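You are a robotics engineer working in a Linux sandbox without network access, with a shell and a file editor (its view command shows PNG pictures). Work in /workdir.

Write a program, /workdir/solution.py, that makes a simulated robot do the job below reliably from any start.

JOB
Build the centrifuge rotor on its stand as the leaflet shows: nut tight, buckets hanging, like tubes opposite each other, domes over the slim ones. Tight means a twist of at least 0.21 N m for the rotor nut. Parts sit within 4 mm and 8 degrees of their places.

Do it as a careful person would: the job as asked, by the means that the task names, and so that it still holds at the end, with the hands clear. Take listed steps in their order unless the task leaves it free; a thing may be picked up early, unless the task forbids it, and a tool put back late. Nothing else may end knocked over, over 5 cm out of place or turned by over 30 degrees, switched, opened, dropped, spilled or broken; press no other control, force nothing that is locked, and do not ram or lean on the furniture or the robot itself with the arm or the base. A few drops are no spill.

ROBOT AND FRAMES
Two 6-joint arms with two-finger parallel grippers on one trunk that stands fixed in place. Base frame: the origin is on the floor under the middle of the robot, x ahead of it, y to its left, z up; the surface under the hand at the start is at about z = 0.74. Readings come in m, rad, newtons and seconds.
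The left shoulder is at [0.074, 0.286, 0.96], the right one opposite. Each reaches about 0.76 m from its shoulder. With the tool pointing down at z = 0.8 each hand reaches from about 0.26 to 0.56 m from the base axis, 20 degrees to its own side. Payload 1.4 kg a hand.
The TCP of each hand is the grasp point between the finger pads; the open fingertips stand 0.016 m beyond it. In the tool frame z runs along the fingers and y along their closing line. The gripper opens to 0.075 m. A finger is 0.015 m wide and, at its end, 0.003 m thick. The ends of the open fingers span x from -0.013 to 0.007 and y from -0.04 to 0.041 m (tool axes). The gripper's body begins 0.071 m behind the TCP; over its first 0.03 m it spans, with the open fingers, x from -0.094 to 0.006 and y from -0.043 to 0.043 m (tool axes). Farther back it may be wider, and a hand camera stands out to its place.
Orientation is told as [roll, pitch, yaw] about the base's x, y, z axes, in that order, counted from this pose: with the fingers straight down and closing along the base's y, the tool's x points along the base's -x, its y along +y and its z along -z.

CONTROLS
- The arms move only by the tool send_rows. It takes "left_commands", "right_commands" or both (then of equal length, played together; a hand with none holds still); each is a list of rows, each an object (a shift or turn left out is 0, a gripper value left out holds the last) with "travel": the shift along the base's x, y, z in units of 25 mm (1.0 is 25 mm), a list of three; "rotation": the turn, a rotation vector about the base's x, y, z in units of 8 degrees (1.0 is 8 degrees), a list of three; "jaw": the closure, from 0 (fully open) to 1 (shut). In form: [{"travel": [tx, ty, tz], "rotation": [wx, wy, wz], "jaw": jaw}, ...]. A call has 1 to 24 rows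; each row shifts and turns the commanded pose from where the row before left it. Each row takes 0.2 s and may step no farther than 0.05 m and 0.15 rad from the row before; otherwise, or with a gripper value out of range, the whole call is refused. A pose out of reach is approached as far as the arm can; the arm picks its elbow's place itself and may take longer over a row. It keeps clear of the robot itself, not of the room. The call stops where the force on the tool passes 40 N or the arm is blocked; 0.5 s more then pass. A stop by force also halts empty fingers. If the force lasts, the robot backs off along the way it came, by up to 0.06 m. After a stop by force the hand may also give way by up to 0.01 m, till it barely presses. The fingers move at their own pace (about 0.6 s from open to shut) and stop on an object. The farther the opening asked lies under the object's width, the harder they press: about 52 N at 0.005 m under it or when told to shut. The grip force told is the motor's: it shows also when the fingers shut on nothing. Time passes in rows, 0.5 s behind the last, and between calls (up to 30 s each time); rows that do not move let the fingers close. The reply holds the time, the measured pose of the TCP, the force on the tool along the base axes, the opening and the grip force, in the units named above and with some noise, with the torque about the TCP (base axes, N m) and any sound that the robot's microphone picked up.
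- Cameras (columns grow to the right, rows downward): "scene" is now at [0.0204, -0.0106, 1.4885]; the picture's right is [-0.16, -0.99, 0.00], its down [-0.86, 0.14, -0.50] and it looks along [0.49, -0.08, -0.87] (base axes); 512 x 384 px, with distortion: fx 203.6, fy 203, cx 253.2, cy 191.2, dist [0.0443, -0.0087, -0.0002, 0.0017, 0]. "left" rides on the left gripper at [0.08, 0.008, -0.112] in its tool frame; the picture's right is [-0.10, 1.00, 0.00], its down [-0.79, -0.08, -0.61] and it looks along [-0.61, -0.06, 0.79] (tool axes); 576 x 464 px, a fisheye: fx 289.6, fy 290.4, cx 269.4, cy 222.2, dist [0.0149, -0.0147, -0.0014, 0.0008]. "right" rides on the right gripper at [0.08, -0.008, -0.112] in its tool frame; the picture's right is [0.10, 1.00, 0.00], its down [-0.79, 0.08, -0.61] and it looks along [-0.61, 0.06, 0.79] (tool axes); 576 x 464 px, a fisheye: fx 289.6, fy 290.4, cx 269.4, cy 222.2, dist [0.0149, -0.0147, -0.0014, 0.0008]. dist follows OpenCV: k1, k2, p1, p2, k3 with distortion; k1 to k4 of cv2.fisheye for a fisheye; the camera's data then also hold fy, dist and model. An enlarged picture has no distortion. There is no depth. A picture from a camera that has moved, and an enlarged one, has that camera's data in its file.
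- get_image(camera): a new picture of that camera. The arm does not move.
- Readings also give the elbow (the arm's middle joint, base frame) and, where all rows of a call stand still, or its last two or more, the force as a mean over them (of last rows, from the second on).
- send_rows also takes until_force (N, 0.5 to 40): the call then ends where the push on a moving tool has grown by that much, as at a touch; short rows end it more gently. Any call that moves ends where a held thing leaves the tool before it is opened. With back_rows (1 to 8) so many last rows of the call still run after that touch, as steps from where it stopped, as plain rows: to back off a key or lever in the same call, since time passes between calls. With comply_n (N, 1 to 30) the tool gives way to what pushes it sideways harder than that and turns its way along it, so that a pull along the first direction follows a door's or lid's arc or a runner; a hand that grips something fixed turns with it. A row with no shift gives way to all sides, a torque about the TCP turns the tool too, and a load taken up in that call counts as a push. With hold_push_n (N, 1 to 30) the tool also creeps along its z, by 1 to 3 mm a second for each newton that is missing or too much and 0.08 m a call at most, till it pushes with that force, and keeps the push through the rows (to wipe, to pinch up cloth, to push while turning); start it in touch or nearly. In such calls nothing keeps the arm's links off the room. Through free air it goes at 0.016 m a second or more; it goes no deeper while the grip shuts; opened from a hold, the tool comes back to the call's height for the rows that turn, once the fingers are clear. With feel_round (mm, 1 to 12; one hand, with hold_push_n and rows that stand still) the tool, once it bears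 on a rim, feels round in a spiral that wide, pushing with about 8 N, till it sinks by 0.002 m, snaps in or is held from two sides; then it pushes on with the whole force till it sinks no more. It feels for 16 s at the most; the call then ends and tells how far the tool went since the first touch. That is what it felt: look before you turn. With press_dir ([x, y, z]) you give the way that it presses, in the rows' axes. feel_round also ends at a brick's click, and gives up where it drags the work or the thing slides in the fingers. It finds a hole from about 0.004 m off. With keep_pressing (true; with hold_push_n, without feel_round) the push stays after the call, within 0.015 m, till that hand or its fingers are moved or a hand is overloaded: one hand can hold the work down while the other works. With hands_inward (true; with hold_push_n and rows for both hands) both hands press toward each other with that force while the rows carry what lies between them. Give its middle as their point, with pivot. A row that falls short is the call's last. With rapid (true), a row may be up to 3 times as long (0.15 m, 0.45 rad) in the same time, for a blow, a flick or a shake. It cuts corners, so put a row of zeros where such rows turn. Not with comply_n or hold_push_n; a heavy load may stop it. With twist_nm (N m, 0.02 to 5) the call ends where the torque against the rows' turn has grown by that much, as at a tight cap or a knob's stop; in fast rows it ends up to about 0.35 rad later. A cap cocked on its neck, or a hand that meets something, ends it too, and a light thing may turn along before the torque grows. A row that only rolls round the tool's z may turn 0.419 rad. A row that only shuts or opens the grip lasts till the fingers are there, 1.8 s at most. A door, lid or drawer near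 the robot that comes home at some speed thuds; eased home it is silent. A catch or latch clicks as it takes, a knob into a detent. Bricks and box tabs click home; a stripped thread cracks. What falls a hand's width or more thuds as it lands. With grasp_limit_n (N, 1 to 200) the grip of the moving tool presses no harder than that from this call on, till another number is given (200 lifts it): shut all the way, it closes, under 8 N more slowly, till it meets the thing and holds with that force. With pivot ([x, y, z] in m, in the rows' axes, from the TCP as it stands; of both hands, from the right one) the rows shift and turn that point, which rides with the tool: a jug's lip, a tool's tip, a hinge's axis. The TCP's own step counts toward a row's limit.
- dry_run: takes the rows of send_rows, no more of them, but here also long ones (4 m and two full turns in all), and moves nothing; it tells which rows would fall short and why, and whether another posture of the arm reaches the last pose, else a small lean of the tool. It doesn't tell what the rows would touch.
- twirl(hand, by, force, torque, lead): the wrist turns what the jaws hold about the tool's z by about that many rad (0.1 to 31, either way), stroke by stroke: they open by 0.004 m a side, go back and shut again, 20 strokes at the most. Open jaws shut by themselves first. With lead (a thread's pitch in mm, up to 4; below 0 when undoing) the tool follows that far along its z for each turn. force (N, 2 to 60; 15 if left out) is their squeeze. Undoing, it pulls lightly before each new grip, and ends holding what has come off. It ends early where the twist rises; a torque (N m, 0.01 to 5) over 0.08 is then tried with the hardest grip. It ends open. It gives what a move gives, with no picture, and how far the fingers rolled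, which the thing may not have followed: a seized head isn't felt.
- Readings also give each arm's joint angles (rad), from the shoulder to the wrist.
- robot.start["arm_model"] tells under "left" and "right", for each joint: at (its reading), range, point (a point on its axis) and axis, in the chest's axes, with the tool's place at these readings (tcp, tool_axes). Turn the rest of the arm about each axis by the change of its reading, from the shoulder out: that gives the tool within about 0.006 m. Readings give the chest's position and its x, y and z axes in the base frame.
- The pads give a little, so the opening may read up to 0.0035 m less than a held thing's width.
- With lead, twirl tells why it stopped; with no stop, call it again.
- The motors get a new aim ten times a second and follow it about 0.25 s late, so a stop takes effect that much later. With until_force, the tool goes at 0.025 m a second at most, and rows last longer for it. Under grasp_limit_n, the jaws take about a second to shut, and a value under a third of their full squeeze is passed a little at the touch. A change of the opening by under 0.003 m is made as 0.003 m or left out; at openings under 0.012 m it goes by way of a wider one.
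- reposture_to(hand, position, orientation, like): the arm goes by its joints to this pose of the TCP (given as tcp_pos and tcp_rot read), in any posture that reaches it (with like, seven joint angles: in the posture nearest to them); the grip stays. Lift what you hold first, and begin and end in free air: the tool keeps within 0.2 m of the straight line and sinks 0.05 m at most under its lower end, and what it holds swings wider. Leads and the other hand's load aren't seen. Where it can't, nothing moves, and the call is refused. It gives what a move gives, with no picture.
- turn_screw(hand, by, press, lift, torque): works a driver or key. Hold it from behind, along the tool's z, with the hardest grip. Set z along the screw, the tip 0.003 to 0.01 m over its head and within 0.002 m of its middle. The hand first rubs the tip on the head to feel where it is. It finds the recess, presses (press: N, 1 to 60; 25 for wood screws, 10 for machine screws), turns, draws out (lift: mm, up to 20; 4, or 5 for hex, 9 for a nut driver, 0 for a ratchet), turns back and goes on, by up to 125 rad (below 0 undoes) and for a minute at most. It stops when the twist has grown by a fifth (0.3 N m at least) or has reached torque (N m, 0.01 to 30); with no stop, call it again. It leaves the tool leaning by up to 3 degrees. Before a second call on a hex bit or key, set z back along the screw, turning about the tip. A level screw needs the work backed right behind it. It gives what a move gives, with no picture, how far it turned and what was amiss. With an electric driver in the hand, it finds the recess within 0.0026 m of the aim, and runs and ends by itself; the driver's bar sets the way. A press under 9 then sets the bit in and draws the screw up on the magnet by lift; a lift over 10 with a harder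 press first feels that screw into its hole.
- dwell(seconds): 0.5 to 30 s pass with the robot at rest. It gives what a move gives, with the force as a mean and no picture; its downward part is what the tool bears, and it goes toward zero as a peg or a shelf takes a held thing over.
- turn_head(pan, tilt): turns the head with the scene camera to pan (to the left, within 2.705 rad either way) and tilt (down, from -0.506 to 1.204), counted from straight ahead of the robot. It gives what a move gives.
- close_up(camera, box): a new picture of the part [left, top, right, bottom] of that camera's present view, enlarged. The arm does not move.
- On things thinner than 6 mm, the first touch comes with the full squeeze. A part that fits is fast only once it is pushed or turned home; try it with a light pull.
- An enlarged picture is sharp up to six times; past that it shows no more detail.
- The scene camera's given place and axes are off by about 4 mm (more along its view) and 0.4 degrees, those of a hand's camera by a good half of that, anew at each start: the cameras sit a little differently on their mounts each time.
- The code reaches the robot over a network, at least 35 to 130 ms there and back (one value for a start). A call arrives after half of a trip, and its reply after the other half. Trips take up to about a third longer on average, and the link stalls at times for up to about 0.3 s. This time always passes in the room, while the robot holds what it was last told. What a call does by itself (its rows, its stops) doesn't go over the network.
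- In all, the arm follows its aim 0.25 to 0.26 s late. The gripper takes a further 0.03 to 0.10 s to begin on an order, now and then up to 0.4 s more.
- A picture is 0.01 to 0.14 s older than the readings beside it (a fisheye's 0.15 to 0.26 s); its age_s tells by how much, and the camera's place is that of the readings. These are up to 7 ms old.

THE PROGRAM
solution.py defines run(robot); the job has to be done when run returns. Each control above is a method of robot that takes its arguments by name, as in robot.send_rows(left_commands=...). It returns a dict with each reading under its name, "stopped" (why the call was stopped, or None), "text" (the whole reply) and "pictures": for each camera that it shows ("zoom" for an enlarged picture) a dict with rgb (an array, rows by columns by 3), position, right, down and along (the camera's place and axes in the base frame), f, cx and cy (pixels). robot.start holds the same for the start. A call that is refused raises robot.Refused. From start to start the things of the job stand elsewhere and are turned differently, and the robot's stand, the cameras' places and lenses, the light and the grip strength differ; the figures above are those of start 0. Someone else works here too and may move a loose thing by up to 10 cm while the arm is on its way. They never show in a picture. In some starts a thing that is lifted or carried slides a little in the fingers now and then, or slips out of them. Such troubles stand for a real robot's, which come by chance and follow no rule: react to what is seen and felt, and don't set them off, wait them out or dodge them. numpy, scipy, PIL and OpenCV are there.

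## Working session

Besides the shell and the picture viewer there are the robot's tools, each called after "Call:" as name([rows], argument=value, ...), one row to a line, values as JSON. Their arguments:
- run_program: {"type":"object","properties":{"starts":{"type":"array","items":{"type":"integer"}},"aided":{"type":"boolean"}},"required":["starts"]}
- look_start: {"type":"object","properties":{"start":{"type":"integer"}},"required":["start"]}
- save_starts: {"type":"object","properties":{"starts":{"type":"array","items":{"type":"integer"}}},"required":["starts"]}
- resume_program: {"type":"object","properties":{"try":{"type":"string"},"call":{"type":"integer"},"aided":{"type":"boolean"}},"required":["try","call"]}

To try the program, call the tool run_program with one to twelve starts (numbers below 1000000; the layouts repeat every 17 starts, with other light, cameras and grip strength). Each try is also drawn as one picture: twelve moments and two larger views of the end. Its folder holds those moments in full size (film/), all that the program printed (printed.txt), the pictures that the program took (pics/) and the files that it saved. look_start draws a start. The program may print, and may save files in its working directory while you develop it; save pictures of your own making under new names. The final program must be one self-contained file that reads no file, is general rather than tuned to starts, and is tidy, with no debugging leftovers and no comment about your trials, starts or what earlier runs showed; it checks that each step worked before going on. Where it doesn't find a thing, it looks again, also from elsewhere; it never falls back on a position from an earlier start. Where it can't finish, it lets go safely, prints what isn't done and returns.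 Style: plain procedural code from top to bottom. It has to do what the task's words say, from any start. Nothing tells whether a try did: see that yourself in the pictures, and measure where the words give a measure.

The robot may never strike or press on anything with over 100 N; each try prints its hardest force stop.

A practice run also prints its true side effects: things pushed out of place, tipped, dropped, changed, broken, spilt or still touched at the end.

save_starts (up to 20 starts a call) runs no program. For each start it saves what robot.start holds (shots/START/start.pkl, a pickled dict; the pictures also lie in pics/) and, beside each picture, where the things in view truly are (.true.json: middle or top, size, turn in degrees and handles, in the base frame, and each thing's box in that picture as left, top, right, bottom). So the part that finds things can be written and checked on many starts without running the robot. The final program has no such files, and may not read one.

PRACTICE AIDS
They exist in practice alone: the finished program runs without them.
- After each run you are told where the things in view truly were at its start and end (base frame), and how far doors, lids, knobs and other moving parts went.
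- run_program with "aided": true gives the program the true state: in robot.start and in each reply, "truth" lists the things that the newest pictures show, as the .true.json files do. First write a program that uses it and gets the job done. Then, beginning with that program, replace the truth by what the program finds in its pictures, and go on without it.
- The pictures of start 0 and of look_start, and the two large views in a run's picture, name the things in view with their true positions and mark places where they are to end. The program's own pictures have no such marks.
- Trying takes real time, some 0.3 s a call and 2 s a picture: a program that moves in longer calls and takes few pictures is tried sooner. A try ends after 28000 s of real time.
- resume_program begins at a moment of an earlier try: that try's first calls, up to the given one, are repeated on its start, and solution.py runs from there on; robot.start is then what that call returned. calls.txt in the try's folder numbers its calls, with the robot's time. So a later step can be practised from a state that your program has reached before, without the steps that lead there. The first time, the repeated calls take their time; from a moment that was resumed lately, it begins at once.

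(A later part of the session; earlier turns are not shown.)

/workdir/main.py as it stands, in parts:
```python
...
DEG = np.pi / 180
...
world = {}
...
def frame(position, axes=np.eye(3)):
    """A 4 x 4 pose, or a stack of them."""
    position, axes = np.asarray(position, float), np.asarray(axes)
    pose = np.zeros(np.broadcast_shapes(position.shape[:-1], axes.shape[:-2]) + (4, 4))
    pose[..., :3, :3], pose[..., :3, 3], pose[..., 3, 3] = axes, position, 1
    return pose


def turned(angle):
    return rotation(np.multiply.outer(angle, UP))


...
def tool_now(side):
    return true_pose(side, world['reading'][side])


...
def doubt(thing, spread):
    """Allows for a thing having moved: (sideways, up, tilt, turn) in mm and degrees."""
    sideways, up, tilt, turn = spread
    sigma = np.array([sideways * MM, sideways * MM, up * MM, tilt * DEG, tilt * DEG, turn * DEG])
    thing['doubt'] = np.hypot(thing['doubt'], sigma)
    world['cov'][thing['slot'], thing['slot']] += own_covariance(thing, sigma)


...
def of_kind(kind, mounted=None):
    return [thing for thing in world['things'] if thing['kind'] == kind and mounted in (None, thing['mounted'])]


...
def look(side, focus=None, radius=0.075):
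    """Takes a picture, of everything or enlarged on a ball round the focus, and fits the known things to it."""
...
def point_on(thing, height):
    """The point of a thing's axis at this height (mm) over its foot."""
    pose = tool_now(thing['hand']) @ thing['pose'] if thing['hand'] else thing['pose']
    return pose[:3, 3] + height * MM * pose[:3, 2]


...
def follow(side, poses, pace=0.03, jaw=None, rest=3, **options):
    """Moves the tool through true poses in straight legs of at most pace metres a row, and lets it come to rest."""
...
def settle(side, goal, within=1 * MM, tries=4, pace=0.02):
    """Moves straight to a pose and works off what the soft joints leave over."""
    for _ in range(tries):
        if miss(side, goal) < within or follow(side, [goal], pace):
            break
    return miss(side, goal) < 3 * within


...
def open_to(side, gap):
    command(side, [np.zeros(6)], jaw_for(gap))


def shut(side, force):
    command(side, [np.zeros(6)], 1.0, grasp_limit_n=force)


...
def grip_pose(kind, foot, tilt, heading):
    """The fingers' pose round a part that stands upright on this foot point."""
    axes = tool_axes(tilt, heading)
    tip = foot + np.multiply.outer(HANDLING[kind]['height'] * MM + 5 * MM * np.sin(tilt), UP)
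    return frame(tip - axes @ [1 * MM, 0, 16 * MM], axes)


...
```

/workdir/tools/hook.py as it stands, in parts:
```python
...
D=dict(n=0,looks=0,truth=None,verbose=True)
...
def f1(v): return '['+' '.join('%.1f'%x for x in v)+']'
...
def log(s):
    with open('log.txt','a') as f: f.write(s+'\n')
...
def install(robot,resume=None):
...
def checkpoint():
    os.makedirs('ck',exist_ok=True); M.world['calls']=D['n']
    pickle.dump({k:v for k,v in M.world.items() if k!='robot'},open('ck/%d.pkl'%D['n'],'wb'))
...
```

```bash
cd /workdir; cat src/c_vision.py
```

```text
# ---------------------------------------------------------------- what is known of the things

def add_thing(kind, pose, spread, hand=None):
    """Starts to track a thing. Its pose is in the base frame, or in the tool's while a hand has it."""
    size = len(world['cov'])
    world['cov'] = np.pad(world['cov'], (0, 6))
    thing = dict(SHAPES[kind], kind=kind, slot=slice(size, size + 6), mounted=False, keyed=False)
    world['things'].append(thing)
    set_pose(thing, pose, spread, hand)
    return thing


def set_pose(thing, pose, spread, hand=None):
    """Forgets where a thing was, and expects it within the spread of this pose."""
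    world['cov'][thing['slot']] = world['cov'][:, thing['slot']] = 0
    thing.update(pose=pose, hand=hand, match=None, doubt=np.zeros(6))
    doubt(thing, spread)


def doubt(thing, spread):
    """Allows for a thing having moved: (sideways, up, tilt, turn) in mm and degrees."""
    sideways, up, tilt, turn = spread
    sigma = np.array([sideways * MM, sideways * MM, up * MM, tilt * DEG, tilt * DEG, turn * DEG])
    thing['doubt'] = np.hypot(thing['doubt'], sigma)
    world['cov'][thing['slot'], thing['slot']] += own_covariance(thing, sigma)


def own_covariance(thing, sigma):
    axes = np.kron(np.eye(2), thing['pose'][:3, :3])
    return axes * sigma ** 2 @ axes.T


def forget(thing):
    world['things'] = [other for other in world['things'] if other is not thing]


def of_kind(kind, mounted=None):
    return [thing for thing in world['things'] if thing['kind'] == kind and mounted in (None, thing['mounted'])]


def pose_of(thing, tool):
    return tool @ thing['pose'] if thing['hand'] else thing['pose']


def loosen_arm(side, reading):
    """Lets the posture's own error fade as the arm moves on."""
    step = twist_between(world['looked from'][side], reading)
    kept = np.exp(-0.02 - np.linalg.norm(step[:3]) / 0.25 - np.linalg.norm(step[3:]) / 1.2) ** 0.5
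    rest = np.arange(ARM_SLOT[side].stop - 6, ARM_SLOT[side].stop)
    world['errors'][rest] *= kept
    world['cov'][rest] *= kept
    world['cov'][:, rest] *= kept
    world['cov'][rest, rest] += (1 - kept ** 2) * ARM_SPREAD[-6:] ** 2
    world['looked from'][side] = reading
    for thing in world['things']:
        if not thing['hand']:
            world['cov'][thing['slot'], thing['slot']] += np.diag([1, 1, 0.1, 0, 0, 0]) * (1 - kept) * MM ** 2


# ---------------------------------------------------------------- pictures

def camera_pose(picture):
    axes = np.c_[picture['right'], picture['down'], picture['along']]
    return frame(picture['position'], Rotation.from_matrix(axes).as_matrix())


def project(picture, camera, points):
    """Pixels of points; those behind the camera land far outside the picture."""
    x, y, z = np.moveaxis((points - camera[:3, 3]) @ camera[:3, :3], -1, 0)
    if 'dist' in picture:
        radius = np.maximum(np.hypot(x, y), 1e-9)
        angle = np.arctan2(radius, z)
        scale = angle * np.polyval(np.r_[picture['dist'][::-1], 1], np.minimum(angle, 1.2) ** 2) / radius
    else:
        scale = 1 / np.maximum(z, 1e-4)
    return np.stack([picture['f'] * x * scale + picture['cx'], picture.get('fy', picture['f']) * y * scale + picture['cy']], -1)


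def lookup(image, pixels):
    return cv2.remap(image, pixels.astype(np.float32), None, cv2.INTER_LINEAR)


def free_of_gripper(side, picture):
    """1 where the picture shows the room, 0 on the own gripper and in the lens's dark corners."""
    rows, columns = picture['rgb'].shape[:2]
    free = np.zeros((rows, columns), np.uint8)
    free[3:-3, 3:-3] = 1
    if 'dist' in picture:
        y, x = np.ogrid[:rows, :columns]
        free[np.hypot(x - picture['cx'], y - picture['cy']) > 1.03 * picture['f']] = 0
    half = opening(side) / MM / 2
    slices = [[[[x, sign * y, z] for x in (far - 1.5, 7) for y in (half - 1, half + thickness + 1.5)]
               for z, far, thickness in np.vstack([FINGER[0] + [1, 0, 0], FINGER[1:], [-70, -80, 16]])] for sign in (1, -1)]
    solids = [a + b for finger in slices for a, b in zip(finger, finger[1:])]
    solids += [[[x, y, z] for x in (-94, 8) for y in (-50, 0, 50) for z in (-58, -110)]]
    for solid in solids:
        pixels = project(picture, world['mount'][side], placed(world['fingers'][side]['pose'], np.array(solid) * MM))
        cv2.fillConvexPoly(free, cv2.convexHull(np.clip(pixels, -9000, 9000).round().astype(np.int32)), 0)
    return free.astype(np.float32)


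def prepare(side, picture):
    """Adds the tool's reading, the gradients and the fields of edge direction at three blurs."""
    picture = dict(picture, side=side, reading=camera_pose(picture) @ np.linalg.inv(world['mount'][side]))
    picture['smooth'] = cv2.GaussianBlur(picture['rgb'].astype(np.float32), (0, 0), 1.0)
    level = cv2.blur(cv2.blur(picture['smooth'].mean(2), (15, 15)), (15, 15))[..., None] + 20
    gx, gy = (cv2.Sobel(picture['smooth'], cv2.CV_32F, dx, 1 - dx, scale=1 / 8) / level for dx in (1, 0))
    picture.update(gx=gx, gy=gy, free=free_of_gripper(side, picture))
    gx, gy = gx - cv2.blur(gx, (13, 13)), gy - cv2.blur(gy, (13, 13))
    xx, xy, yy = (cv2.transform(a * b, np.ones((1, 3))) for a, b in ((gx, gx), (gx, gy), (gy, gy)))
    strength = np.sqrt(xx + yy) + 1e-6
    weight = (strength / (cv2.dilate(strength, np.ones((7, 7))) + 0.012)) ** 3
    if not world['fingers'][side]['doubt'].any():
        weight *= picture['free']
    field = np.dstack([xx - yy, 2 * xy]) * (weight / strength ** 2)[..., None]
    picture['fields'] = [cv2.GaussianBlur(field, (0, 0), blur) * np.hypot(1, blur) for blur in (4, 2, 0.8)]
    return picture


def viewpoint(picture):
    """The true poses of the tool and its camera, as far as they are known."""
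    tool = true_pose(picture['side'], picture['reading'])
    return tool, tool @ world['mount'][picture['side']]


def hidden(points, eye, thing, pose):
    """Which points the thing's solids hide from the eye."""
    inside = 0.5 * MM
    start = (points - pose[:3, 3]) @ pose[:3, :3]
    ray = (eye - points) @ pose[:3, :3] + 1e-9
    radius, foot, top = thing['walls'].T[:, :, None]
    a, b = (ray[:, :2] ** 2).sum(1), (start[:, :2] * ray[:, :2]).sum(1)
    half = np.sqrt(np.maximum(b * b - a * ((start[:, :2] ** 2).sum(1) - (radius - inside) ** 2), 0))
    levels = np.sort([(foot + inside - start[:, 2]) / ray[:, 2], (top - inside - start[:, 2]) / ray[:, 2]], axis=0)
    behind = np.maximum((-b - half) / a, levels[0]).clip(0) < np.minimum((half - b) / a, levels[1]).clip(None, 1)
    low, high = (thing['boxes'][:, None, 0] + inside - start) / ray, (thing['boxes'][:, None, 1] - inside - start) / ray
    boxed = np.minimum(low, high).max(2).clip(0) < np.maximum(low, high).min(2).clip(None, 1)
    return behind.any(0) | boxed.any(0)


def contour(thing, pose, eye, keys_only):
    """A thing's own edges and the outlines of its walls, without those that it hides itself."""
    local = (eye - pose[:3, 3]) @ pose[:3, :3]
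    edges = [] if keys_only else [thing['edges']] + [outline(local, *wall) for wall in thing['walls'] / MM]
    if thing['keyed'] or keys_only:
        edges += [thing['keys']] + [moved(pin, outline((local - pin[:3, 3]) @ pin[:3, :3], 4, 27, 39, 1.2)) for pin in thing['pins']]
    edges = np.vstack(edges)
    return edges[~hidden(placed(pose, edges[:, :3]), eye, thing, pose)]


def visible_edges(picture, thing, keys_only=False):
    tool, camera = viewpoint(picture)
    pose, eye = pose_of(thing, tool), camera[:3, 3]
    edges = contour(thing, pose, eye, keys_only)
    points = placed(pose, edges[:, :3])
    pixels = project(picture, camera, points)
    shown = lookup(picture['free'], pixels[None])[0] > 0.9
    if thing['kind'] == 'fingers':
        shown = ((pixels > 3) & (pixels < np.array(picture['free'].shape[::-1]) - 3)).all(1) & (opening(picture['side']) > 0.0745)
    if thing['kind'].endswith('tube') and not thing['hand']:
        shown &= points[:, 2] > TABLE + 0.065
    for other in world['things']:
        if other['slot'] != thing['slot'] and other['hand'] in (None, picture['side']) and shown.any():
            shown[shown] = ~hidden(points[shown], eye, other, pose_of(other, tool))
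    return edges[shown]


def linearised(picture, thing, edges):
    """Pixels and normals of a thing's edges, and how the pixels move with the thing and with the arm's errors."""
    tool, camera = viewpoint(picture)
    pose = pose_of(thing, tool)
    points = placed(pose, edges[:, :3])
    pixels = project(picture, camera, points)
    slope = np.stack([project(picture, camera, points + step) - pixels for step in 1e-5 * np.eye(3)], 1) / 1e-5
    normals = unit(np.einsum('nk,nkp->np', edges[:, 3:] @ pose[:3, :3].T, slope))[:, ::-1] * [1, -1]
    slope = slope.transpose(0, 2, 1)
    own = np.concatenate([slope, np.cross((points - pose[:3, 3])[:, None], slope)], 2)
    if thing['hand']:
        return pixels, normals, own @ np.kron(np.eye(2), tool[:3, :3]), np.zeros((len(edges), 2, ARM_SIZE))
    arm = -np.concatenate([slope, np.cross((points - tool[:3, 3])[:, None], slope)], 2)
    return pixels, normals, own, arm @ error_basis(picture['side'], picture['reading'])


def facing(normals):
    """Edge directions in the form of the picture's fields."""
    return np.c_[normals[:, 0] ** 2 - normals[:, 1] ** 2, 2 * normals[:, 0] * normals[:, 1]].astype(np.float32)


def best_shift(picture, pixels, normals, slopes, covariance):
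    """Searches widely for the change of state that lays the edges best on the picture's."""
    rng = np.random.default_rng(0)
    some = rng.permutation(len(pixels))[:240]
    pixels, normals, slopes = pixels[some], normals[some], slopes[some]
    variance, axes = np.linalg.eigh(covariance)
    root = axes * np.sqrt(variance.clip(0))
    _, sizes, modes = np.linalg.svd(np.einsum('np,npk->nk', normals, slopes) @ root / np.sqrt(len(some)), full_matrices=False)
    modes = root @ modes[:6][sizes[:6] > 0.5].T
    if not modes.size:
        return np.zeros(len(root))
    moves = (slopes @ modes).astype(np.float32)
    tries = rng.normal(size=(1500, modes.shape[1])) * rng.uniform(0.3, 1.4, (1500, 1))
    for level, jitter in ((0, 3.0), (0, 2.0), (1, 1.2), (2, 0.6), (2, 0)):
        found = lookup(picture['fields'][level], pixels + np.tensordot(tries.astype(np.float32), moves, (1, 2)))
        score = found.reshape(len(tries), -1) @ facing(normals).ravel() / len(some) - 0.004 * (tries ** 2).sum(1)
        best = tries[np.argsort(-score)[:25]]
        tries = np.repeat(best, 16, 0)
        tries = np.vstack([best, tries + rng.normal(size=tries.shape) * np.minimum(jitter / sizes[:modes.shape[1]], 0.6)])
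    return modes @ tries[0]


def gradients(picture, pixels, normals, steps):
    """The picture's gradient across and along each edge, at these steps along its normal."""
    probes = pixels[:, None] + normals[:, None] * steps[:, None]
    gx, gy = lookup(picture['gx'], probes), lookup(picture['gy'], probes)
    nx, ny = normals.T[:, :, None, None]
    return np.linalg.norm(gx * nx + gy * ny, axis=2), np.linalg.norm(gy * nx - gx * ny, axis=2)


def edge_offsets(picture, pixels, normals, window):
    """How far along each normal the picture has a fitting edge, and whether it has one."""
    steps = np.arange(-np.ceil(window) - 0.5, np.ceil(window) + 0.6, 0.5)
    across, along = gradients(picture, pixels, normals, steps)
    before, here, after = across[:, :-2], across[:, 1:-1], across[:, 2:]
    peaks = (here > before) & (here >= after) & (here > 2.2 * along[:, 1:-1]) & (here > 0.012)
    score = peaks * np.sqrt(here) * np.exp(-0.5 * (steps[1:-1] / (0.6 * window)) ** 2)
    best = np.arange(len(pixels)), score.argmax(1)
    between = (before[best] - after[best]) / np.minimum(before[best] - 2 * here[best] + after[best], -1e-9)
    return steps[1:-1][best[1]] + 0.25 * between.clip(-1, 1), score[best] > 0


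def shift_state(before, change):
    errors, poses = before
    world['errors'] = errors + change[:len(errors)]
    for thing, pose in poses:
        thing['pose'] = nudged(pose, change[thing['slot']])


def in_view(picture, things):
    views = [(thing, visible_edges(picture, thing)) for thing in things if thing['hand'] in (None, picture['side'])]
    return [(thing, edges) for thing, edges in views if len(edges) >= 16]


def fit(picture, things):
    """Lays the things' edges on the picture's: an iterated Kalman step on their poses and the arm's errors.

    Each thing's 'match' becomes the share of its edges that were found, or None if it is not in view.
    """
    arm, cov = ARM_SLOT[picture['side']], world['cov']
    before = world['errors'].copy(), [(thing, thing['pose']) for thing in world['things']]
    change = np.zeros(len(cov))
    views = in_view(picture, things)
    steady = [(thing, edges) for thing, edges in views if not thing['hand'] and not thing['doubt'].any()]
    if steady:
        parts = [linearised(picture, thing, edges) for thing, edges in steady]
        slopes = [np.zeros((len(part[0]), 2, len(cov))) for part in parts]
        for (thing, _), part, slope in zip(steady, parts, slopes):
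            slope[..., thing['slot']], slope[..., arm] = part[2:]
        change = best_shift(picture, np.vstack([p[0] for p in parts]), np.vstack([p[1] for p in parts]), np.vstack(slopes), cov)
        shift_state(before, change)
    for thing, edges in views:
        if thing['doubt'].any():
            spread = own_covariance(thing, thing['doubt'])
            change[thing['slot']] += best_shift(picture, *linearised(picture, thing, edges)[:3], spread)
    shift_state(before, change)
    for thing in things:
        thing['match'] = None
    views = in_view(picture, [thing for thing, _ in views])
    for window in (4, 3, 2, 2, 2, 1.5):
        information, pull = np.zeros_like(cov), np.zeros(len(cov))
        for thing, edges in views:
            pixels, normals, own, by_arm = linearised(picture, thing, edges)
            slope = np.einsum('np,npk->nk', normals, np.concatenate([own, by_arm], 2))
            per_mm = np.linalg.norm(slope[:, :3], axis=1) * MM
            scale = max(1, 0.35 * np.median(per_mm))
            offsets, found = edge_offsets(picture, pixels, normals, window * scale)
            thing['match'] = np.mean(found & (abs(offsets) < 1.5 * scale))
            if window < 3 and thing['match'] < MATCH:
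                continue
            weight = found / (1 + (2.5 * offsets / window / scale) ** 2) / (0.4 ** 2 + (0.15 * per_mm) ** 2) / (1 + len(edges) / 30)
            slots = np.r_[thing['slot'], arm]
            information[np.ix_(slots, slots)] += slope.T * weight @ slope
            pull[slots] += slope.T @ (weight * offsets)
        after = np.linalg.solve(np.eye(len(cov)) + cov @ information, cov)
        change = after @ (pull + information @ change)
        shift_state(before, change)
    world['cov'] = (after + after.T) / 2
    for thing, _ in views:
        if thing['match'] >= MATCH:
            thing['doubt'] = np.zeros(6)


def key_score(picture, thing, edges, slack):
    """How well a thing's keys lie on the picture's edges when all may shift together by the slack (pixels)."""
    shifts = np.stack(np.meshgrid(*[np.arange(-slack, slack + 1)] * 2), -1).reshape(-1, 1, 2)
    pixels, normals, _, _ = linearised(picture, thing, edges)
    return (lookup(picture['fields'][2], pixels + shifts) * facing(normals)).sum((1, 2)).max()


def pin_score(picture, thing, edges, slack):
    """The same for the faint pins, which count only for what they show beyond the plain wall below them."""
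    strengths = []
    for drop in (0, 22, 34):
        pixels, normals, _, _ = linearised(picture, thing, edges - np.r_[drop * MM * UP, 0, 0, 0])
        across, along = gradients(picture, pixels, normals, np.arange(-slack, slack + 1))
        strength = (across - 1.5 * along).max(1).clip(0)
        strengths.append(strength / (strength + 0.01))
    return (strengths[0] - np.maximum(*strengths[1:])).sum()


def find_turn(picture, thing, slack=2):
    """Tries every turn of a thing that has keys and takes the one that fits best, if it stands out."""
    angles = np.arange(0, thing['period'], 2.5 * DEG)
    trials = [dict(thing, pose=thing['pose'] @ frame([0, 0, 0], turned(angle))) for angle in angles]
    views = [(trial, visible_edges(picture, trial, keys_only=True)) for trial in trials]
    score = pin_score if thing['pins'] else key_score
    scores = np.array([score(picture, *view, slack) / np.sqrt(len(view[1])) if len(view[1]) > 8 else 0 for view in views])
    others = scores[abs(wrapped(angles - angles[scores.argmax()], thing['period'])) > 14 * DEG]
    if scores.max() > (max(1.3 * others.max(), 1.2) if thing['pins'] else 0):
        thing.update(pose=trials[scores.argmax()]['pose'], keyed=True)
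        doubt(thing, (0, 0, 0, 3))


def colour_masks(picture):
    """For each colour, where the picture has it outside the things that are known."""
    tool, camera = viewpoint(picture)
    table = np.stack(np.meshgrid(np.arange(0.3, 0.6, 0.01), np.arange(-0.5, 0.45, 0.01), [TABLE]), -1)[:, :, 0]
    pixels = project(picture, camera, table)
    shades = lookup(picture['smooth'], pixels)[lookup(picture['free'], pixels) > 0.9]
    if len(shades) < 50:
        shades = picture['smooth'][picture['free'] > 0]
    white = np.median(shades[shades.sum(1) >= np.median(shades.sum(1))], axis=0)
    tint = np.log((picture['smooth'] + 8) / (white + 8)) @ np.float32([[1 / 3, 1, 0], [1 / 3, -1, -1], [1 / 3, 0, 1]])
    return {name: cv2.inRange(tint, *limits) / np.float32(255) * picture['free'] for name, limits in COLOURS.items()}


def unexplained(picture):
    tool, camera = viewpoint(picture)
    left = picture['free'].copy()
    for thing in world['things']:
        if seen(thing) and thing['hand'] in (None, picture['side']):
            for radius, foot, top in thing['walls'] / MM:
                rims = np.r_[ring(radius, foot), ring(radius, top)][:, :3]
                pixels = project(picture, camera, placed(pose_of(thing, tool), rims))
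                cv2.fillConvexPoly(left, cv2.convexHull(np.clip(pixels, -9000, 9000).round().astype(np.int32)), 0)
    return left


def colour_score(picture, masks, left, part, places):
    """How well the colours agree with the part standing at each of the places: 1 at best."""
    camera = viewpoint(picture)[1]
    poses = frame(places, turned(np.arctan2(*(camera[:3, 3] - places).T[1::-1])))
    shares = [lookup(masks[colour] * left, project(picture, camera, placed(poses, points))).mean(1)
              for colour, points in part['marks'] + [(part['marks'][0][0], part['clear'])]]
    return np.minimum(shares[0], 2 * shares[-2]) - 0.8 * shares[-1]


def room_for(kind, places):
    """Whether a part could stand at each of the places without overlapping a known one."""
    free = np.ones(len(places), bool)
    for other in world['things']:
        if not other['hand'] and not other['mounted']:
            least = min(SHAPES[kind]['radius'], 0.04) + min(other['radius'], 0.04) - 6 * MM
            free &= np.linalg.norm(places[:, :2] - other['pose'][:2, 3], axis=1) > least
    return free


def likely_places(picture, masks, left, kind):
    """Places on the table where the colours speak for a thing of this kind, the best first."""
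    part, camera = SHAPES[kind], viewpoint(picture)[1]
    colour, points = part['marks'][0]
    foot = TABLE + (4 * MM if kind.endswith('tube') else 0)
    places = np.stack(np.meshgrid(np.arange(0.2, 0.78, 0.005), np.arange(-0.64, 0.55, 0.005), [foot]), -1).reshape(-1, 3)
    places = places[(np.linalg.norm(places - camera[:3, 3], axis=1) < 0.55) & room_for(kind, places)]
    pixels = project(picture, camera, places + points[:, 2].mean() * UP)
    places = places[lookup(cv2.blur(masks[colour] * left, (25, 25)), pixels[None])[0] > 0.05]
    score = colour_score(picture, masks, left, part, places) if len(places) else np.zeros(1)
    best = []
    while len(best) < 5 and score.max() > 0.6:
        best.append(places[score.argmax()])
        score[np.linalg.norm(places - best[-1], axis=1) < 0.03] = 0
    return best


def discover(picture):
    """Looks for the things that are still missing, by colour, and keeps those whose edges fit."""
    masks = colour_masks(picture)
    for kind, count in COUNTS.items():
        left = unexplained(picture)
        for place in likely_places(picture, masks, left, kind) if len(of_kind(kind)) < count else []:
            if len(of_kind(kind)) == count or not room_for(kind, place[None])[0]:
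                continue
            before, poses = dict(world, things=list(world['things'])), [thing['pose'] for thing in world['things']]
            thing = add_thing(kind, frame(place), (5, 0.5, 1.5, 0) if kind.endswith('tube') else (5, 0.2, 0.1, 0))
            world['cov'][thing['slot'], thing['slot']] += own_covariance(thing, np.array([0.05, 0.05, 0, 0, 0, 0]))
            if kind == 'yoke':
                find_turn(picture, thing, slack=6)
            fit(picture, [thing])
            place = thing['pose'][None, :3, 3]
            if (thing['match'] or 0) > MATCH + 0.1 and colour_score(picture, masks, left, thing, place)[0] > 0.6:
                left = unexplained(picture)
                continue
            world.update(before)
            for other, pose in zip(world['things'], poses):
                other['pose'] = pose


def look(side, focus=None, radius=0.075):
    """Takes a picture, of everything or enlarged on a ball round the focus, and fits the known things to it."""
    time.sleep(0.3)
    lens, camera = world['lens'][side], tool_now(side) @ world['mount'][side]
    half = np.inf if focus is None else lens['f'] * np.arctan(radius / np.linalg.norm(focus - camera[:3, 3]))
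    if half > 190:
        picture = world['robot'].get_image(camera=side)['pictures'][side]
    else:
        middle = np.clip(project(lens, camera, focus), half, lens['size'] - half)
        picture = world['robot'].close_up(camera=side, box=np.r_[middle - half, middle + half].tolist())['pictures']['zoom']
    if world['fingers'][side]['doubt'].any():
        fit(prepare(side, picture), [world['fingers'][side]])
    picture = prepare(side, picture)
    world['reading'][side] = picture['reading']
    loosen_arm(side, picture['reading'])
    fit(picture, world['things'])
    return picture


def seen(thing):
    return thing['match'] is not None and thing['match'] >= MATCH


def point_on(thing, height):
    """The point of a thing's axis at this height (mm) over its foot."""
    pose = tool_now(thing['hand']) @ thing['pose'] if thing['hand'] else thing['pose']
    return pose[:3, 3] + height * MM * pose[:3, 2]
```

```bash
cd /workdir; cat src/d_motion.py src/e_plan.py
```

```text
# ---------------------------------------------------------------- keeping clear

def columns(skip=()):
    """Everything that stands, as upright columns: x, y, radius, top."""
    found = list(world['rack'].values())
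    for thing in world['things']:
        if not thing['hand'] and not any(thing is other for other in skip):
            found += [[*thing['pose'][:2, 3], radius, thing['pose'][2, 3] + top] for radius, _, top in thing['walls']]
            for low, high in thing['boxes']:
                middle = placed(thing['pose'], (low + high)[None] / 2)[0]
                found.append([*middle[:2], np.linalg.norm((high - low)[:2]) / 2, thing['pose'][2, 3] + high[2]])
    return np.array(found + [[0, 0, 9, TABLE]])


def hand_points(gap):
    """Points on the underside of the fingers (first array) and of the rest of the hand, in the tool frame."""
    half = gap / MM / 2
    fingers = [[x, sign * y, z] for z, far, thickness in FINGER for sign in (1, -1)
               for x, y in ((6, half), (6, half + thickness), (min(far - 3, 1.7 * far), half + thickness / 3))]
    body = [[x, y, -68] for x in (-94, -44, 6) for y in (-50, 0, 50)] + [[x, 0, -115] for x in (30, 55)]
    camera = [[87 + x, y, -121 + z] for x, z in ((16, 0), (0, 16), (-16, 0), (0, -16)) for y in (-20, 0, 20)]
    return np.array(fingers) * MM, np.array(body + camera) * MM


def gaps(points, solids):
    """How far each point lies beside each column and above it."""
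    beside = np.hypot(points[..., None, 0] - solids[:, 0], points[..., None, 1] - solids[:, 1]) - solids[:, 2]
    return beside, points[..., None, 2] - solids[:, 3]


def clearance(poses, gap, skip=()):
    """How far the hand stays from other things and the trunk at each pose. The fingers' height is known best."""
    solids = np.vstack([columns(skip), [0, 0, 0.16, 2]])
    least = []
    for points, trust in zip(hand_points(gap), (5, 1)):
        beside, above = gaps(placed(poses, points), solids)
        least.append(np.maximum(beside, trust * above).min((-1, -2)))
    return np.minimum(*least)


def held_by(side):
    return next((thing for thing in world['things'] if thing['hand'] == side and thing['kind'] != 'fingers'), None)


def lift_needed(side, poses):
    """How much higher each pose must be for the hand and its load to pass well over everything."""
    points, load = np.vstack(hand_points(0.075)), held_by(side)
    radii = np.zeros(len(points))
    if load:
        points, radii = np.vstack([points, load['pose'][:3, 3]]), np.r_[radii, load['radius']]
    beside, above = gaps(placed(poses, points), columns())
    return np.where(beside - radii[:, None] < 0.03, OVERHEAD - above, 0).max((-1, -2)).clip(0)


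# ---------------------------------------------------------------- moving

def command(side, steps, jaw=None, **options):
    """Sends twists as rows. Returns why the robot stopped, or None."""
    rows = [dict(travel=(step[:3] / 0.025).tolist(), rotation=(step[3:] / (8 * DEG)).tolist()) for step in steps]
    if jaw is not None:
        rows[0]['jaw'] = jaw
    for first in range(0, len(rows), 24):
        note(world['robot'].send_rows(**{side + '_commands': rows[first:first + 24]}, **options))
        stop = world['reply']['stopped'] or ('out of reach' if 'out of reach' in world['reply']['text'] else None)
        if stop:
            break
    return stop


def follow(side, poses, pace=0.03, jaw=None, rest=3, **options):
    """Moves the tool through true poses in straight legs of at most pace metres a row, and lets it come to rest."""
    readings = [world['reading'][side]] + [reading_for(side, pose) for pose in poses]
    steps = []
    for start, goal in zip(readings, readings[1:]):
        leg = twist_between(start, goal)
        count = int(max(np.linalg.norm(leg[:3]) / pace, np.linalg.norm(leg[3:]) / 0.14)) + 1
        steps += [leg / count] * count
    return command(side, steps + [np.zeros(6)] * rest, jaw, **options)


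def miss(side, goal):
    """How far the tool is from a pose, counting a degree as 1.5 mm."""
    error = twist_between(tool_now(side), goal)
    return np.linalg.norm(np.r_[error[:3], error[3:] * 1.5 * MM / DEG])


def settle(side, goal, within=1 * MM, tries=4, pace=0.02):
    """Moves straight to a pose and works off what the soft joints leave over."""
    for _ in range(tries):
        if miss(side, goal) < within or follow(side, [goal], pace):
            break
    return miss(side, goal) < 3 * within


def rise(side, goal):
    """Goes straight up to a pose; a load first takes up some of the way."""
    for _ in range(3):
        if goal[2, 3] - tool_now(side)[2, 3] < 6 * MM or follow(side, [goal]):
            break
    return goal[2, 3] - tool_now(side)[2, 3] < 12 * MM


def travel(side, goal, jaw=None):
    """Goes up, over everything that is in the way, and to the goal or as far above it as clears its neighbours."""
    start = tool_now(side)
    leg = twist_between(start, goal)
    count = int(max(np.linalg.norm(leg[:2]) / 0.033, np.linalg.norm(leg[3:]) / 0.11)) + 2
    shares = np.linspace(0, 1, count + 1)
    poses = np.array([nudged(start, leg * share) for share in shares - 0.08 * np.sin(2 * np.pi * shares)])
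    needed = poses[:, 2, 3] + lift_needed(side, poses)
    heights = [min(needed[:k + 2].max(), needed[max(k - 1, 0):].max()) for k in range(count + 1)]
    path = [raised(pose, height - pose[2, 3]) for pose, height in zip(poses, heights)]
    return rise(side, path[0]) and not follow(side, path[1:], 0.048, jaw)


def jaw_for(gap):
    return float(np.clip(1 - gap / 0.075, 0, 1))


def open_to(side, gap):
    command(side, [np.zeros(6)], jaw_for(gap))


def shut(side, force):
    command(side, [np.zeros(6)], 1.0, grasp_limit_n=force)


def park(side):
    pose = frame([0.26, 0.45 * SIGN[side], 1.02], tool_axes(0.15, 0))
    if miss(side, pose) > 0.04:
        travel(side, pose, jaw=0.0)


def take_turn(side):
    """Sends the other arm out of the way."""
    park('left' if side == 'right' else 'right')


# ---------------------------------------------------------------- choosing a grip

# Per part, in mm: width and height of the fingertips' grip, squeeze (N), height of its foot over its seat
# when it first meets its support, and when it is let go.
HANDLING = {
    'yoke': dict(width=42, height=19.5, force=200, entry=44, release=1),
    'nut': dict(width=31, height=4.5, force=30, entry=14, release=0),
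    'bucket': dict(width=50, height=77.5, force=40, entry=74, release=1),
    'yellow adapter': dict(width=42.8, height=81, force=30, entry=85, release=6),
    'blue adapter': dict(width=42.8, height=81, force=30, entry=85, release=6),
    'slim tube': dict(width=21.6, height=103, force=20, entry=91, release=2),
    'wide tube': dict(width=34.6, height=103, force=20, entry=91, release=2),
    'dome': dict(width=51, height=38, force=20, entry=37, release=0),
}
TILTS = np.arange(8, 62, 4) * DEG
HEADINGS = np.arange(-150, 151, 5) * DEG


def gap_for(kind):
    return (HANDLING[kind]['width'] + 15) * MM


def grip_pose(kind, foot, tilt, heading):
    """The fingers' pose round a part that stands upright on this foot point."""
    axes = tool_axes(tilt, heading)
    tip = foot + np.multiply.outer(HANDLING[kind]['height'] * MM + 5 * MM * np.sin(tilt), UP)
    return frame(tip - axes @ [1 * MM, 0, 16 * MM], axes)


def grip_scores(side, kind, foot, lift, skip=()):
    """For each tilt and heading: 1 where the hand has ample reach and room, from the grip up to the lift; 0 at the limit."""
    tilt, heading = (grid.ravel() for grid in np.meshgrid(TILTS, HEADINGS, indexing='ij'))
    poses = grip_pose(kind, foot, tilt, heading)
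    outward = np.arctan2(foot[1] - 0.3 * SIGN[side], foot[0] - 0.06)
    usual = grip_pose(kind, foot, 0.6, outward)
    offset = twist_between(usual, reading_for(side, usual))
    readings = frame(poses[:, :3, 3] + offset[:3], rotation(offset[3:]) @ poses[:, :3, :3])
    score = np.minimum(posture(side, readings)[2], posture(side, raised(readings, lift))[2]) / 0.3
    some = score > -0.3
    score[some] = np.minimum(score[some], clearance(poses[some], gap_for(kind), skip) / 0.015)
    return (np.minimum(score, 1) - 0.08 * (heading - outward) ** 2 - 0.25 * abs(tilt - 0.4)).reshape(len(TILTS), -1)


def seat_pose(seat):
    """Where a part belongs: upright, at an offset from a point on the axis of its support."""
    support = seat['support']
    yaw = yaw_of(support['pose']) + seat['turn']
    return frame(point_on(support, seat['over']) + turned(yaw) @ seat['offset'] * MM, turned(yaw))


def plan_grip(side, thing, seat):
    """The tilt and the headings for taking a thing and for setting it into its seat that leave the most room."""
    kind, foot, goal = thing['kind'], thing['pose'][:3, 3], seat_pose(seat)
    near = columns([thing])
    near = near[np.linalg.norm(near[:, :2] - foot[:2], axis=1) - near[:, 2] < thing['radius'] + 0.04]
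    take = grip_scores(side, kind, foot, max(near[:, 3].max() + 0.015 - foot[2], 0.04), [thing])
    put = grip_scores(side, kind, goal[:3, 3] + HANDLING[kind]['release'] * MM * UP, (HANDLING[kind]['entry'] + 15) * MM, [thing])
    turn = HEADINGS - HEADINGS[:, None]
    score = np.minimum(take[:, :, None], put[:, None]) + 0.2 * (take[:, :, None] + put[:, None]) - 9 * (abs(turn) > 2.8)
    if thing['period']:
        score -= 9 * (abs(wrapped(turn - yaw_of(goal) + yaw_of(thing['pose']), thing['period'])) > 2.6 * DEG)
    tilt, first, second = np.unravel_index(score.argmax(), score.shape)
    return dict(side=side, thing=thing, seat=seat, score=score.max(), tilt=TILTS[tilt], take=HEADINGS[first], put=HEADINGS[second])
```

```bash
cd /workdir; cat src/f_steps.py src/z_run.py; cat tools/hook.py
```

```text
# ---------------------------------------------------------------- finding the parts

# Where a hand goes to look over the table: x, y to its own side, z, tilt, heading to its own side.
LOOKOUTS = [(0.31, 0.28, 1.04, 0.25, 0), (0.33, 0.12, 1.02, 0.3, -0.5), (0.40, 0.27, 1.04, 0.6, 0),
            (0.28, 0.27, 0.99, 0.05, 0), (0.33, 0.44, 1.03, 0.3, -0.3), (0.40, 0.15, 1.03, 0.5, 0.4)]


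class Unfinished(Exception):
    """The job cannot be taken further."""


def review(side):
    """One look at the table: drops the loose things that are not where they were, and adds those that are new."""
    picture = look(side)
    for thing, edges in in_view(picture, world['things']):
        if not thing['hand'] and not thing['mounted'] and not seen(thing) and len(edges) > 0.4 * len(thing['edges']):
            forget(thing)
    discover(picture)
    camera = viewpoint(picture)[1]
    for thing in [thing for thing in world['things'] if seen(thing) and not thing['hand']]:
        if thing['kind'].endswith('tube') and not thing['mounted']:
            world['rack'][thing['slot'].start] = [*thing['pose'][:2, 3], 0.038, TABLE + 0.063]
        if thing['period'] and not thing['keyed'] and np.linalg.norm(point_on(thing, 70) - camera[:3, 3]) < 0.55:
            near = look(side, point_on(thing, 70), 0.08)
            if seen(thing):
                find_turn(near, thing)
                fit(near, [thing])


def ready(kind):
    return [thing for thing in of_kind(kind) if thing['keyed'] or not thing['period']]


def search(kinds, sides):
    """Looks from one place after another till all things of these kinds are known."""
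    for x, y, z, tilt, heading in LOOKOUTS:
        for side in sides:
            if all(len(ready(kind)) == COUNTS[kind] for kind in kinds):
                return
            take_turn(side)
            travel(side, frame([x, y * SIGN[side], z], tool_axes(tilt, heading * SIGN[side])), jaw=0.0)
            review(side)


# ---------------------------------------------------------------- taking a part and setting it in

def holds(side, kind):
    return -5 < opening(side) / MM - HANDLING[kind]['width'] < 2


def close_in(side, thing, tilt, heading, heights):
    """Brings the open fingers down round a thing, looking at it from each height (mm). False if it is not there."""
    def goal(height):
        pose = grip_pose(thing['kind'], point_on(thing, 1000 * thing['height']) - thing['height'] * UP, tilt, heading)
        return raised(pose, height * MM) @ np.linalg.inv(world['fingers'][side]['pose'])

    for height in heights:
        settle(side, goal(height), tries=1)
        look(side, point_on(thing, 600 * thing['height']), max(0.075, 1.1 * thing['radius']))
        if not seen(thing):
            return False
    return settle(side, goal(0))


def grasp(side, thing):
    """Shuts the fingers on a thing and tracks it in the hand from here on."""
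    shut(side, HANDLING[thing['kind']]['force'])
    if not holds(side, thing['kind']):
        open_to(side, gap_for(thing['kind']))
        return False
    set_pose(thing, np.linalg.inv(tool_now(side)) @ thing['pose'], (1.5, 1.5, 1.5, 2 * thing['keyed']), side)
    thing['mounted'] = False
    return True


def back_off(side, height=0.04):
    follow(side, [raised(tool_now(side), height)], 0.02)


def take(plan):
    side, thing = plan['side'], plan['thing']
    kind = thing['kind']
    depth = thing['height'] / MM - HANDLING[kind]['height']
    take_turn(side)
    travel(side, raised(grip_pose(kind, thing['pose'][:3, 3], plan['tilt'], plan['take']), (depth + 45) * MM), jaw_for(gap_for(kind)))
    review(side)
    if not any(thing is other for other in world['things']):
        return False
    if close_in(side, thing, plan['tilt'], plan['take'], (depth + 12, 2)) and grasp(side, thing):
        return True
    back_off(side, (depth + 40) * MM)
    forget(thing)
    return False


def carry_pose(plan, height):
    """The tool's pose that has the held part upright and this high (mm) over its seat."""
    thing, goal = plan['thing'], seat_pose(plan['seat'])
    back = np.linalg.inv(thing['pose'])
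    yaw = plan['put'] - np.arctan2(-back[0, 1], back[1, 1])
    if thing['period']:
        yaw -= wrapped(yaw - yaw_of(goal), thing['period'])
    return frame(goal[:3, 3] + height * MM * UP, turned(yaw)) @ back


def look_at_joint(plan):
    """Looks at the held part and its support together."""
    side, thing, support = plan['side'], plan['thing'], plan['seat']['support']
    doubt(thing, (0.7, 0.7, 1, thing['keyed']))
    top, mouth = point_on(thing, 1000 * thing['height']), seat_pose(plan['seat'])[:3, 3] + (HANDLING[thing['kind']]['entry'] - 30) * MM * UP
    look(side, (top + mouth) / 2, max(np.linalg.norm(top - mouth) / 2 + 0.025, 0.075, 1.15 * thing['radius']))
    return seen(thing) and seen(support)


def line_up(plan):
    """Brings the held part to just over the mouth of its seat."""
    side, entry = plan['side'], HANDLING[plan['thing']['kind']]['entry']
    for height in (entry + 15, entry + 7, entry + 4, entry + 4):
        settle(side, carry_pose(plan, height), tries=2)
        if look_at_joint(plan) and height < entry + 10 and miss(side, carry_pose(plan, height)) < 1.8 * MM:
            return True
    return False


def lower(plan, heights):
    """Lowers the held part through these heights (mm) over its seat. False if something holds it up."""
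    side = plan['side']
    for height in heights:
        goal = carry_pose(plan, height)
        for _ in range(2):
            if follow(side, [goal], 0.008):
                return False
            if tool_now(side)[2, 3] - goal[2, 3] < 2.5 * MM:
                break
        else:
            return False
    return True


def let_go(side, thing):
    pose = tool_now(side) @ thing['pose']
    open_to(side, gap_for(thing['kind']))
    set_pose(thing, pose, (2, 3, 2, 2 * thing['keyed']))


def off_seat(thing, seat):
    """How far a part is from its seat: sideways and upward (mm), and its lean (degrees)."""
    error = (thing['pose'][:3, 3] - seat_pose(seat)[:3, 3]) / MM
    return np.linalg.norm(error[:2]), error[2], np.arccos(min(thing['pose'][2, 2], 1)) / DEG


def set_in(plan):
    side, thing, seat = plan['side'], plan['thing'], plan['seat']
    entry, release = (HANDLING[thing['kind']][key] for key in ('entry', 'release'))
    travel(side, carry_pose(plan, entry + 25))
    for _ in range(3):
        if not holds(side, thing['kind']):
            raise Unfinished('lost')
        if line_up(plan) and lower(plan, np.r_[entry + 1, np.linspace(entry - 8, release, entry // 16)]):
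            break
    else:
        raise Unfinished('jam')
    look_at_joint(plan)
    let_go(side, thing)
    set_pose(thing, frame(seat_pose(seat)[:3, 3], turned(yaw_of(thing['pose']))), (1.5, 3, 1.5, 2 * thing['keyed']))
    thing['mounted'] = True
    back_off(side)
    look(side, point_on(thing, 800 * thing['height']), max(0.09, 1.15 * thing['radius']))
    print(thing['kind'], 'off', np.round(off_seat(thing, seat), 1))


def seat(kind, support, over, offset, turn=0):
    return dict(kind=kind, support=support, over=over, offset=np.array(offset, float), turn=turn)


def filled(place):
    return any(np.linalg.norm(thing['pose'][:3, 3] - seat_pose(place)[:3, 3]) < 0.03 for thing in of_kind(place['kind'], True))


def distance_from(side, pose):
    return np.hypot(pose[0, 3] - 0.06, pose[1, 3] - 0.3 * SIGN[side])


def best_plan(seats):
    """Far seats and far parts come first, so that the hand need not pass over the near ones."""
    plans = []
    for place in seats:
        for thing in ready(place['kind']):
            if not thing['mounted']:
                side = min(SIGN, key=lambda side: distance_from(side, thing['pose']))
                plans.append(plan_grip(side, thing, place))
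    return max(plans, default=None, key=lambda plan: min(plan['score'], 0.8) + 0.1 * plan['score'] + 3 * distance_from(plan['side'], seat_pose(plan['seat'])) + distance_from(plan['side'], plan['thing']['pose']))


def fill(seats, sides):
    for _ in range(len(seats) + 6):
        empty = [place for place in seats if not filled(place)]
        if not empty:
            return
        search({place['kind'] for place in empty}, sides)
        plan = best_plan(empty)
        if plan and take(plan):
            set_in(plan)
    raise Unfinished('parts')


# ---------------------------------------------------------------- the job

def begin(robot):
    start = robot.start
    note(start)
    world.update(robot=robot, things=[], rack={},
                 errors=np.zeros(2 * ARM_SIZE), cov=block_diag(*map(arm_covariance, SIGN)))
    world['lens'] = {side: dict(start['pictures'][side], rgb=None, size=np.array(start['pictures'][side]['rgb'].shape[1::-1])) for side in SIGN}
    world['looked from'] = {side: world['reading'][side] for side in SIGN}
    world['mount'] = {side: np.linalg.inv(world['reading'][side]) @ camera_pose(start['pictures'][side]) for side in SIGN}
    world['fingers'] = {side: add_thing('fingers', np.eye(4), (2, 2, 0.2, 0.2), side) for side in SIGN}


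def survey():
    search([kind for kind in COUNTS if kind not in ('stand', 'yoke', 'bucket')], ['right'])
    search(['stand', 'yoke', 'bucket'], ['left'])


def mount_yoke():
    stand, = of_kind('stand')
    fill([seat('yoke', stand, 85, [0, 0, 0])], ['left', 'right'])
    stand['mounted'] = True


def hang_buckets():
    yoke, = of_kind('yoke')
    fill([seat('bucket', yoke, 12, [75, 0, -68], k * np.pi / 2) for k in range(4)], ['left', 'right'])


def insert_adapters():
    yoke, = of_kind('yoke')
    buckets = sorted(of_kind('bucket'), key=lambda bucket: np.arctan2(*(bucket['pose'][:2, 3] - yoke['pose'][:2, 3])))
    farthest = np.argmax([distance_from('right', bucket['pose']) for bucket in buckets])
    kinds = ['blue adapter', 'yellow adapter']
    fill([seat(kinds[(k - farthest) % 2], bucket, 88, [0, 0, -85]) for k, bucket in enumerate(buckets)], ['right', 'left'])


def insert_tubes():
    fill([seat(kind, adapter, 95, [0, 0, -91]) for kind, colour in (('wide tube', 'blue'), ('slim tube', 'yellow'))
          for adapter in of_kind(colour + ' adapter')], ['right', 'left'])


def put_on_domes():
    buckets = [min(of_kind('bucket'), key=lambda bucket: np.linalg.norm(bucket['pose'][:3, 3] - adapter['pose'][:3, 3]))
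               for adapter in of_kind('yellow adapter')]
    fill([seat('dome', bucket, 88, [0, 0, 0]) for bucket in buckets], ['right', 'left'])
"""dev wrapper: logs, overlays, checkpoints"""
from dev import *
import os
D=dict(n=0,looks=0,truth=None,verbose=True)
class Spy:
    def __init__(s,robot): s.r=robot; s.start=robot.start; s.Refused=robot.Refused
    def __getattr__(s,name):
        f=getattr(s.r,name)
        def g(**k):
            r=f(**k); D['n']+=1
            if r.get('truth') is not None and r.get('pictures'): D['truth']=r['truth']
            if name=='send_rows':
                h='left' if 'left_commands' in k else 'right'; rows=k[h+'_commands']; M.note(r)
                pickle.dump((D['n'],h,k,{a:b for a,b in r.items() if a not in('pictures','truth')},(M.held_by(h) or {}).get('kind')),open('moves.pkl','ab'))
                tr=np.sum([q['travel'] for q in rows],0)*25; ro=np.sum([q['rotation'] for q in rows],0)*8
                log('  c%d t%.0f %s n%d d%s r%s -> %s F%s T%s w%.1f %s %s'%(D['n'],r['t'],h[0],len(rows),f1(tr),f1(ro),f1(M.tool_now(h)[:3,3]*1e3),f1(r[h+'_contact_force']),f2(r[h+'_torque']),r[h+'_grip_width']*1e3,r['stopped'] or '',' '.join(l for l in r['text'].split('\n') if not(l.startswith(('t:','left_','right_','chest','head')) or 'joints allow' in l))))
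            return r
        return g
def f1(v): return '['+' '.join('%.1f'%x for x in v)+']'
def f2(v): return '['+' '.join('%.2f'%x for x in v)+']'
def log(s):
    with open('log.txt','a') as f: f.write(s+'\n')
def truth_of(t):
    P=M.point_on(t,500*t['height']); c=[q for q in D['truth'] or [] if NAMES.get(q['name'])==t['kind']]
    if not c: return None
    return min(c,key=lambda q:np.linalg.norm(np.array(q['centre'])-P))
def state(t):
    q=truth_of(t); s='%s%d:%s'%(t['kind'][:2],t['slot'].start//6-9,'-' if t['match'] is None else int(t['match']*100))
    return s,q
def install(robot,resume=None):
    spy=Spy(robot)
    if resume:
        M.world.update(pickle.load(open(resume,'rb'))); M.world['robot']=spy; D['n']=M.world['calls']; M.note(robot.start if 'left_tcp_pos' in robot.start else M.world['reply']); [t.update(M.SHAPES[t['kind']]) for t in M.world['things']]
    else: M.begin(spy)
    look=M.look
    def spied(side,*a,**k):
        os.makedirs('lk',exist_ok=True); st=pickle.dumps({k:v for k,v in M.world.items() if k not in('robot','reply')}|{'reply':{k:v for k,v in M.world['reply'].items() if k!='pictures'}})
        t0=time.time(); T0=M.tool_now(side); pic=look(side,*a,**k); pickle.dump((st,side,{k:v for k,v in pic.items() if k not in('smooth','gx','gy','free','fields','side','reading')},D['truth']),open('lk/%d.pkl'%D['n'],'wb'))
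        T=M.viewpoint(pic)[0]
        vis=[t for t in M.world['things'] if t['match'] is not None and t['hand'] in(None,side)]
        log('L%d %s f%d corr%s %s'%(D['n'],side[0],pic['f'],f1(M.twist_between(T0,T)*np.r_[[1e3]*3,[57.3]*3]),' '.join(state(t)[0] for t in vis)))
        h=M.held_by(side)
        if h:
            q=truth_of(h); P=T@h['pose']
            log('     held %s at %s lean%s yaw%.1f inhand%s %s'%(h['kind'],f1(M.point_on(h,500*h['height'])*1e3),f1(P[:2,2]*57.3),np.degrees(M.yaw_of(P)),f1(np.r_[M.placed(h['pose'],np.array([[0,0,h['height']]]))[0]*1e3,np.degrees(np.arctan2(-h['pose'][0,2],-h['pose'][2,2])),h['pose'][1,2]*57.3]),q and (q['centre'],q['yaw'],q['tilt'])))
        os.makedirs('ov',exist_ok=True); cv2.imwrite('ov/%04d.jpg'%D['n'],overlay(pic),[1,88])
        return pic
    M.look=spied
    for name in ('take','set_in'):
        def wrap(f,name):
            def g(plan):
                checkpoint(); log('== %s %s %s score%.2f tilt%d take%d put%d'%(name,plan['side'],plan['thing']['kind'],plan['score'],plan['tilt']*57.3,plan['take']*57.3,plan['put']*57.3))
                M.world['plan']=plan; r=f(plan); log('== %s -> %s'%(name,r))
                if name=='set_in': compare([plan['thing'],plan['seat']['support']])
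                return r
            return g
        setattr(M,name,wrap(getattr(M,name),name))
def checkpoint():
    os.makedirs('ck',exist_ok=True); M.world['calls']=D['n']
    pickle.dump({k:v for k,v in M.world.items() if k!='robot'},open('ck/%d.pkl'%D['n'],'wb'))
def compare(things=None):
    for t in things or M.world['things'][2:]:
        q=truth_of(t); P=M.point_on(t,500*t['height'])
        log('   %-14s est %s lean%s yaw %.1f | %s'%(t['kind'],f1(P*1e3),f1(t['pose'][:2,2]*57.3),np.degrees(M.yaw_of(t['pose'])),q and (q['centre'],q['yaw'],q['tilt'],q['foot_top_z'])))
```

```bash
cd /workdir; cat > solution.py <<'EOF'
import sys; sys.path.insert(0,'/workdir/tools')
from hook import *
from main import *
def tn():
    q=[t for t in D['truth'] if t['name'] in('rotor nut','rotor stand')]
    log('   TRUTH '+' '.join(str((t['centre'],t['yaw'],t['tilt'],t['foot_top_z'])) for t in q)+' yoke est '+f1(point_on(of_kind('yoke')[0],30)*1e3)+' nut '+f1(point_on(of_kind('nut')[0],0)*1e3))
def run(robot):
    install(robot,'/workdir/runs/016_start0/ck/99.pkl')
    yoke,=of_kind('yoke'); nut,=of_kind('nut'); side='right'
    back=np.linalg.inv(world['fingers'][side]['pose'])
    def pose(h):
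        foot=point_on(yoke,30); foot[2]=max(point_on(nut,0)[2]+0.001,foot[2]+0.003)
        return grip_pose('nut',foot,28*DEG,h)@back
    hs=np.linspace(95,-30,17)*DEG
    for k in range(22):
        follow(side,[pose(h) for h in hs[::-1]])
        settle(side,pose(hs[0]),tries=2)
        shut(side,20)
        T=tool_now(side); c=point_on(yoke,30)
        stop=follow(side,[frame(c,turned(h-hs[0]))@frame(-c)@T for h in hs[1:]],twist_nm=0.12)
        if stop:
            M.look(side,point_on(nut,5),0.05); tn()
            break
        open_to(side,0.042); doubt(nut,(.3,.5,.5,0)); M.look(side,point_on(nut,5),0.05); tn()
    checkpoint()
EOF
```

```text
(no output)
```

Call:
resume_program(try="016_start0", call=99, aided=true)

```text
start 0: the program ran to its end; ended at 364 s after 110 calls; force stops 0; side effects: ro nut is still touched; picture: runs/017_start0/film.png
truly, at the start (base frame, m): rotor stand middle [0.485, -0.025, 0.804], turned -75.0 degrees; rotor yoke middle [0.391, 0.235, 0.755], turned -115.0 degrees; rotor bucket middle [0.66, 0.364, 0.784], turned -120.0 degrees; blue tube adapter middle [0.452, -0.164, 0.787], turned -77.0 degrees; wide spin tube middle [0.57, -0.194, 0.803], turned -90.0 degrees; rotor bucket middle [0.628, 0.271, 0.784], turned -71.0 degrees; yellow tube adapter middle [0.457, -0.355, 0.787], turned -83.0 degrees; slim spin tube middle [0.57, -0.252, 0.803], turned -90.0 degrees; aerosol dome middle [0.344, -0.126, 0.77], turned -54.0 degrees; rotor bucket middle [0.575, 0.184, 0.784], turned -85.0 degrees; blue tube adapter middle [0.359, -0.448, 0.787], turned -124.0 degrees; wide spin tube middle [0.569, -0.31, 0.803], turned -90.0 degrees; rotor bucket middle [0.598, 0.105, 0.784], turned -92.0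 degrees; yellow tube adapter middle [0.424, -0.282, 0.787], turned -92.0 degrees; slim spin tube middle [0.569, -0.368, 0.803], turned -90.0 degrees; aerosol dome middle [0.308, -0.282, 0.77], turned -98.0 degrees
truly, at the end (base frame, m): rotor stand middle [0.485, -0.025, 0.804], turned -75.0 degrees; rotor yoke middle [0.486, -0.026, 0.84], turned -165.0 degrees; rotor bucket middle [0.66, 0.364, 0.784], turned -120.0 degrees; blue tube adapter middle [0.452, -0.164, 0.787], turned -77.0 degrees; wide spin tube middle [0.57, -0.194, 0.803], turned -90.0 degrees; rotor bucket middle [0.628, 0.271, 0.784], turned -71.0 degrees; yellow tube adapter middle [0.457, -0.355, 0.787], turned -83.0 degrees; slim spin tube middle [0.57, -0.252, 0.803], turned -90.0 degrees; aerosol dome middle [0.344, -0.126, 0.77], turned -54.0 degrees; rotor bucket middle [0.575, 0.184, 0.784], turned -85.0 degrees; blue tube adapter middle [0.359, -0.448, 0.787], turned -124.0 degrees; wide spin tube middle [0.569, -0.31, 0.803], turned -90.0 degrees; rotor bucket middle [0.598, 0.105, 0.784], turned -92.0 degrees; yellow tube adapter middle [0.424, -0.282, 0.787], turned -92.0 degrees; slim spin tube middle [0.569, -0.368, 0.803], turned -90.0 degrees; aerosol dome middle [0.308, -0.282, 0.77], turned -98.0 degrees
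```

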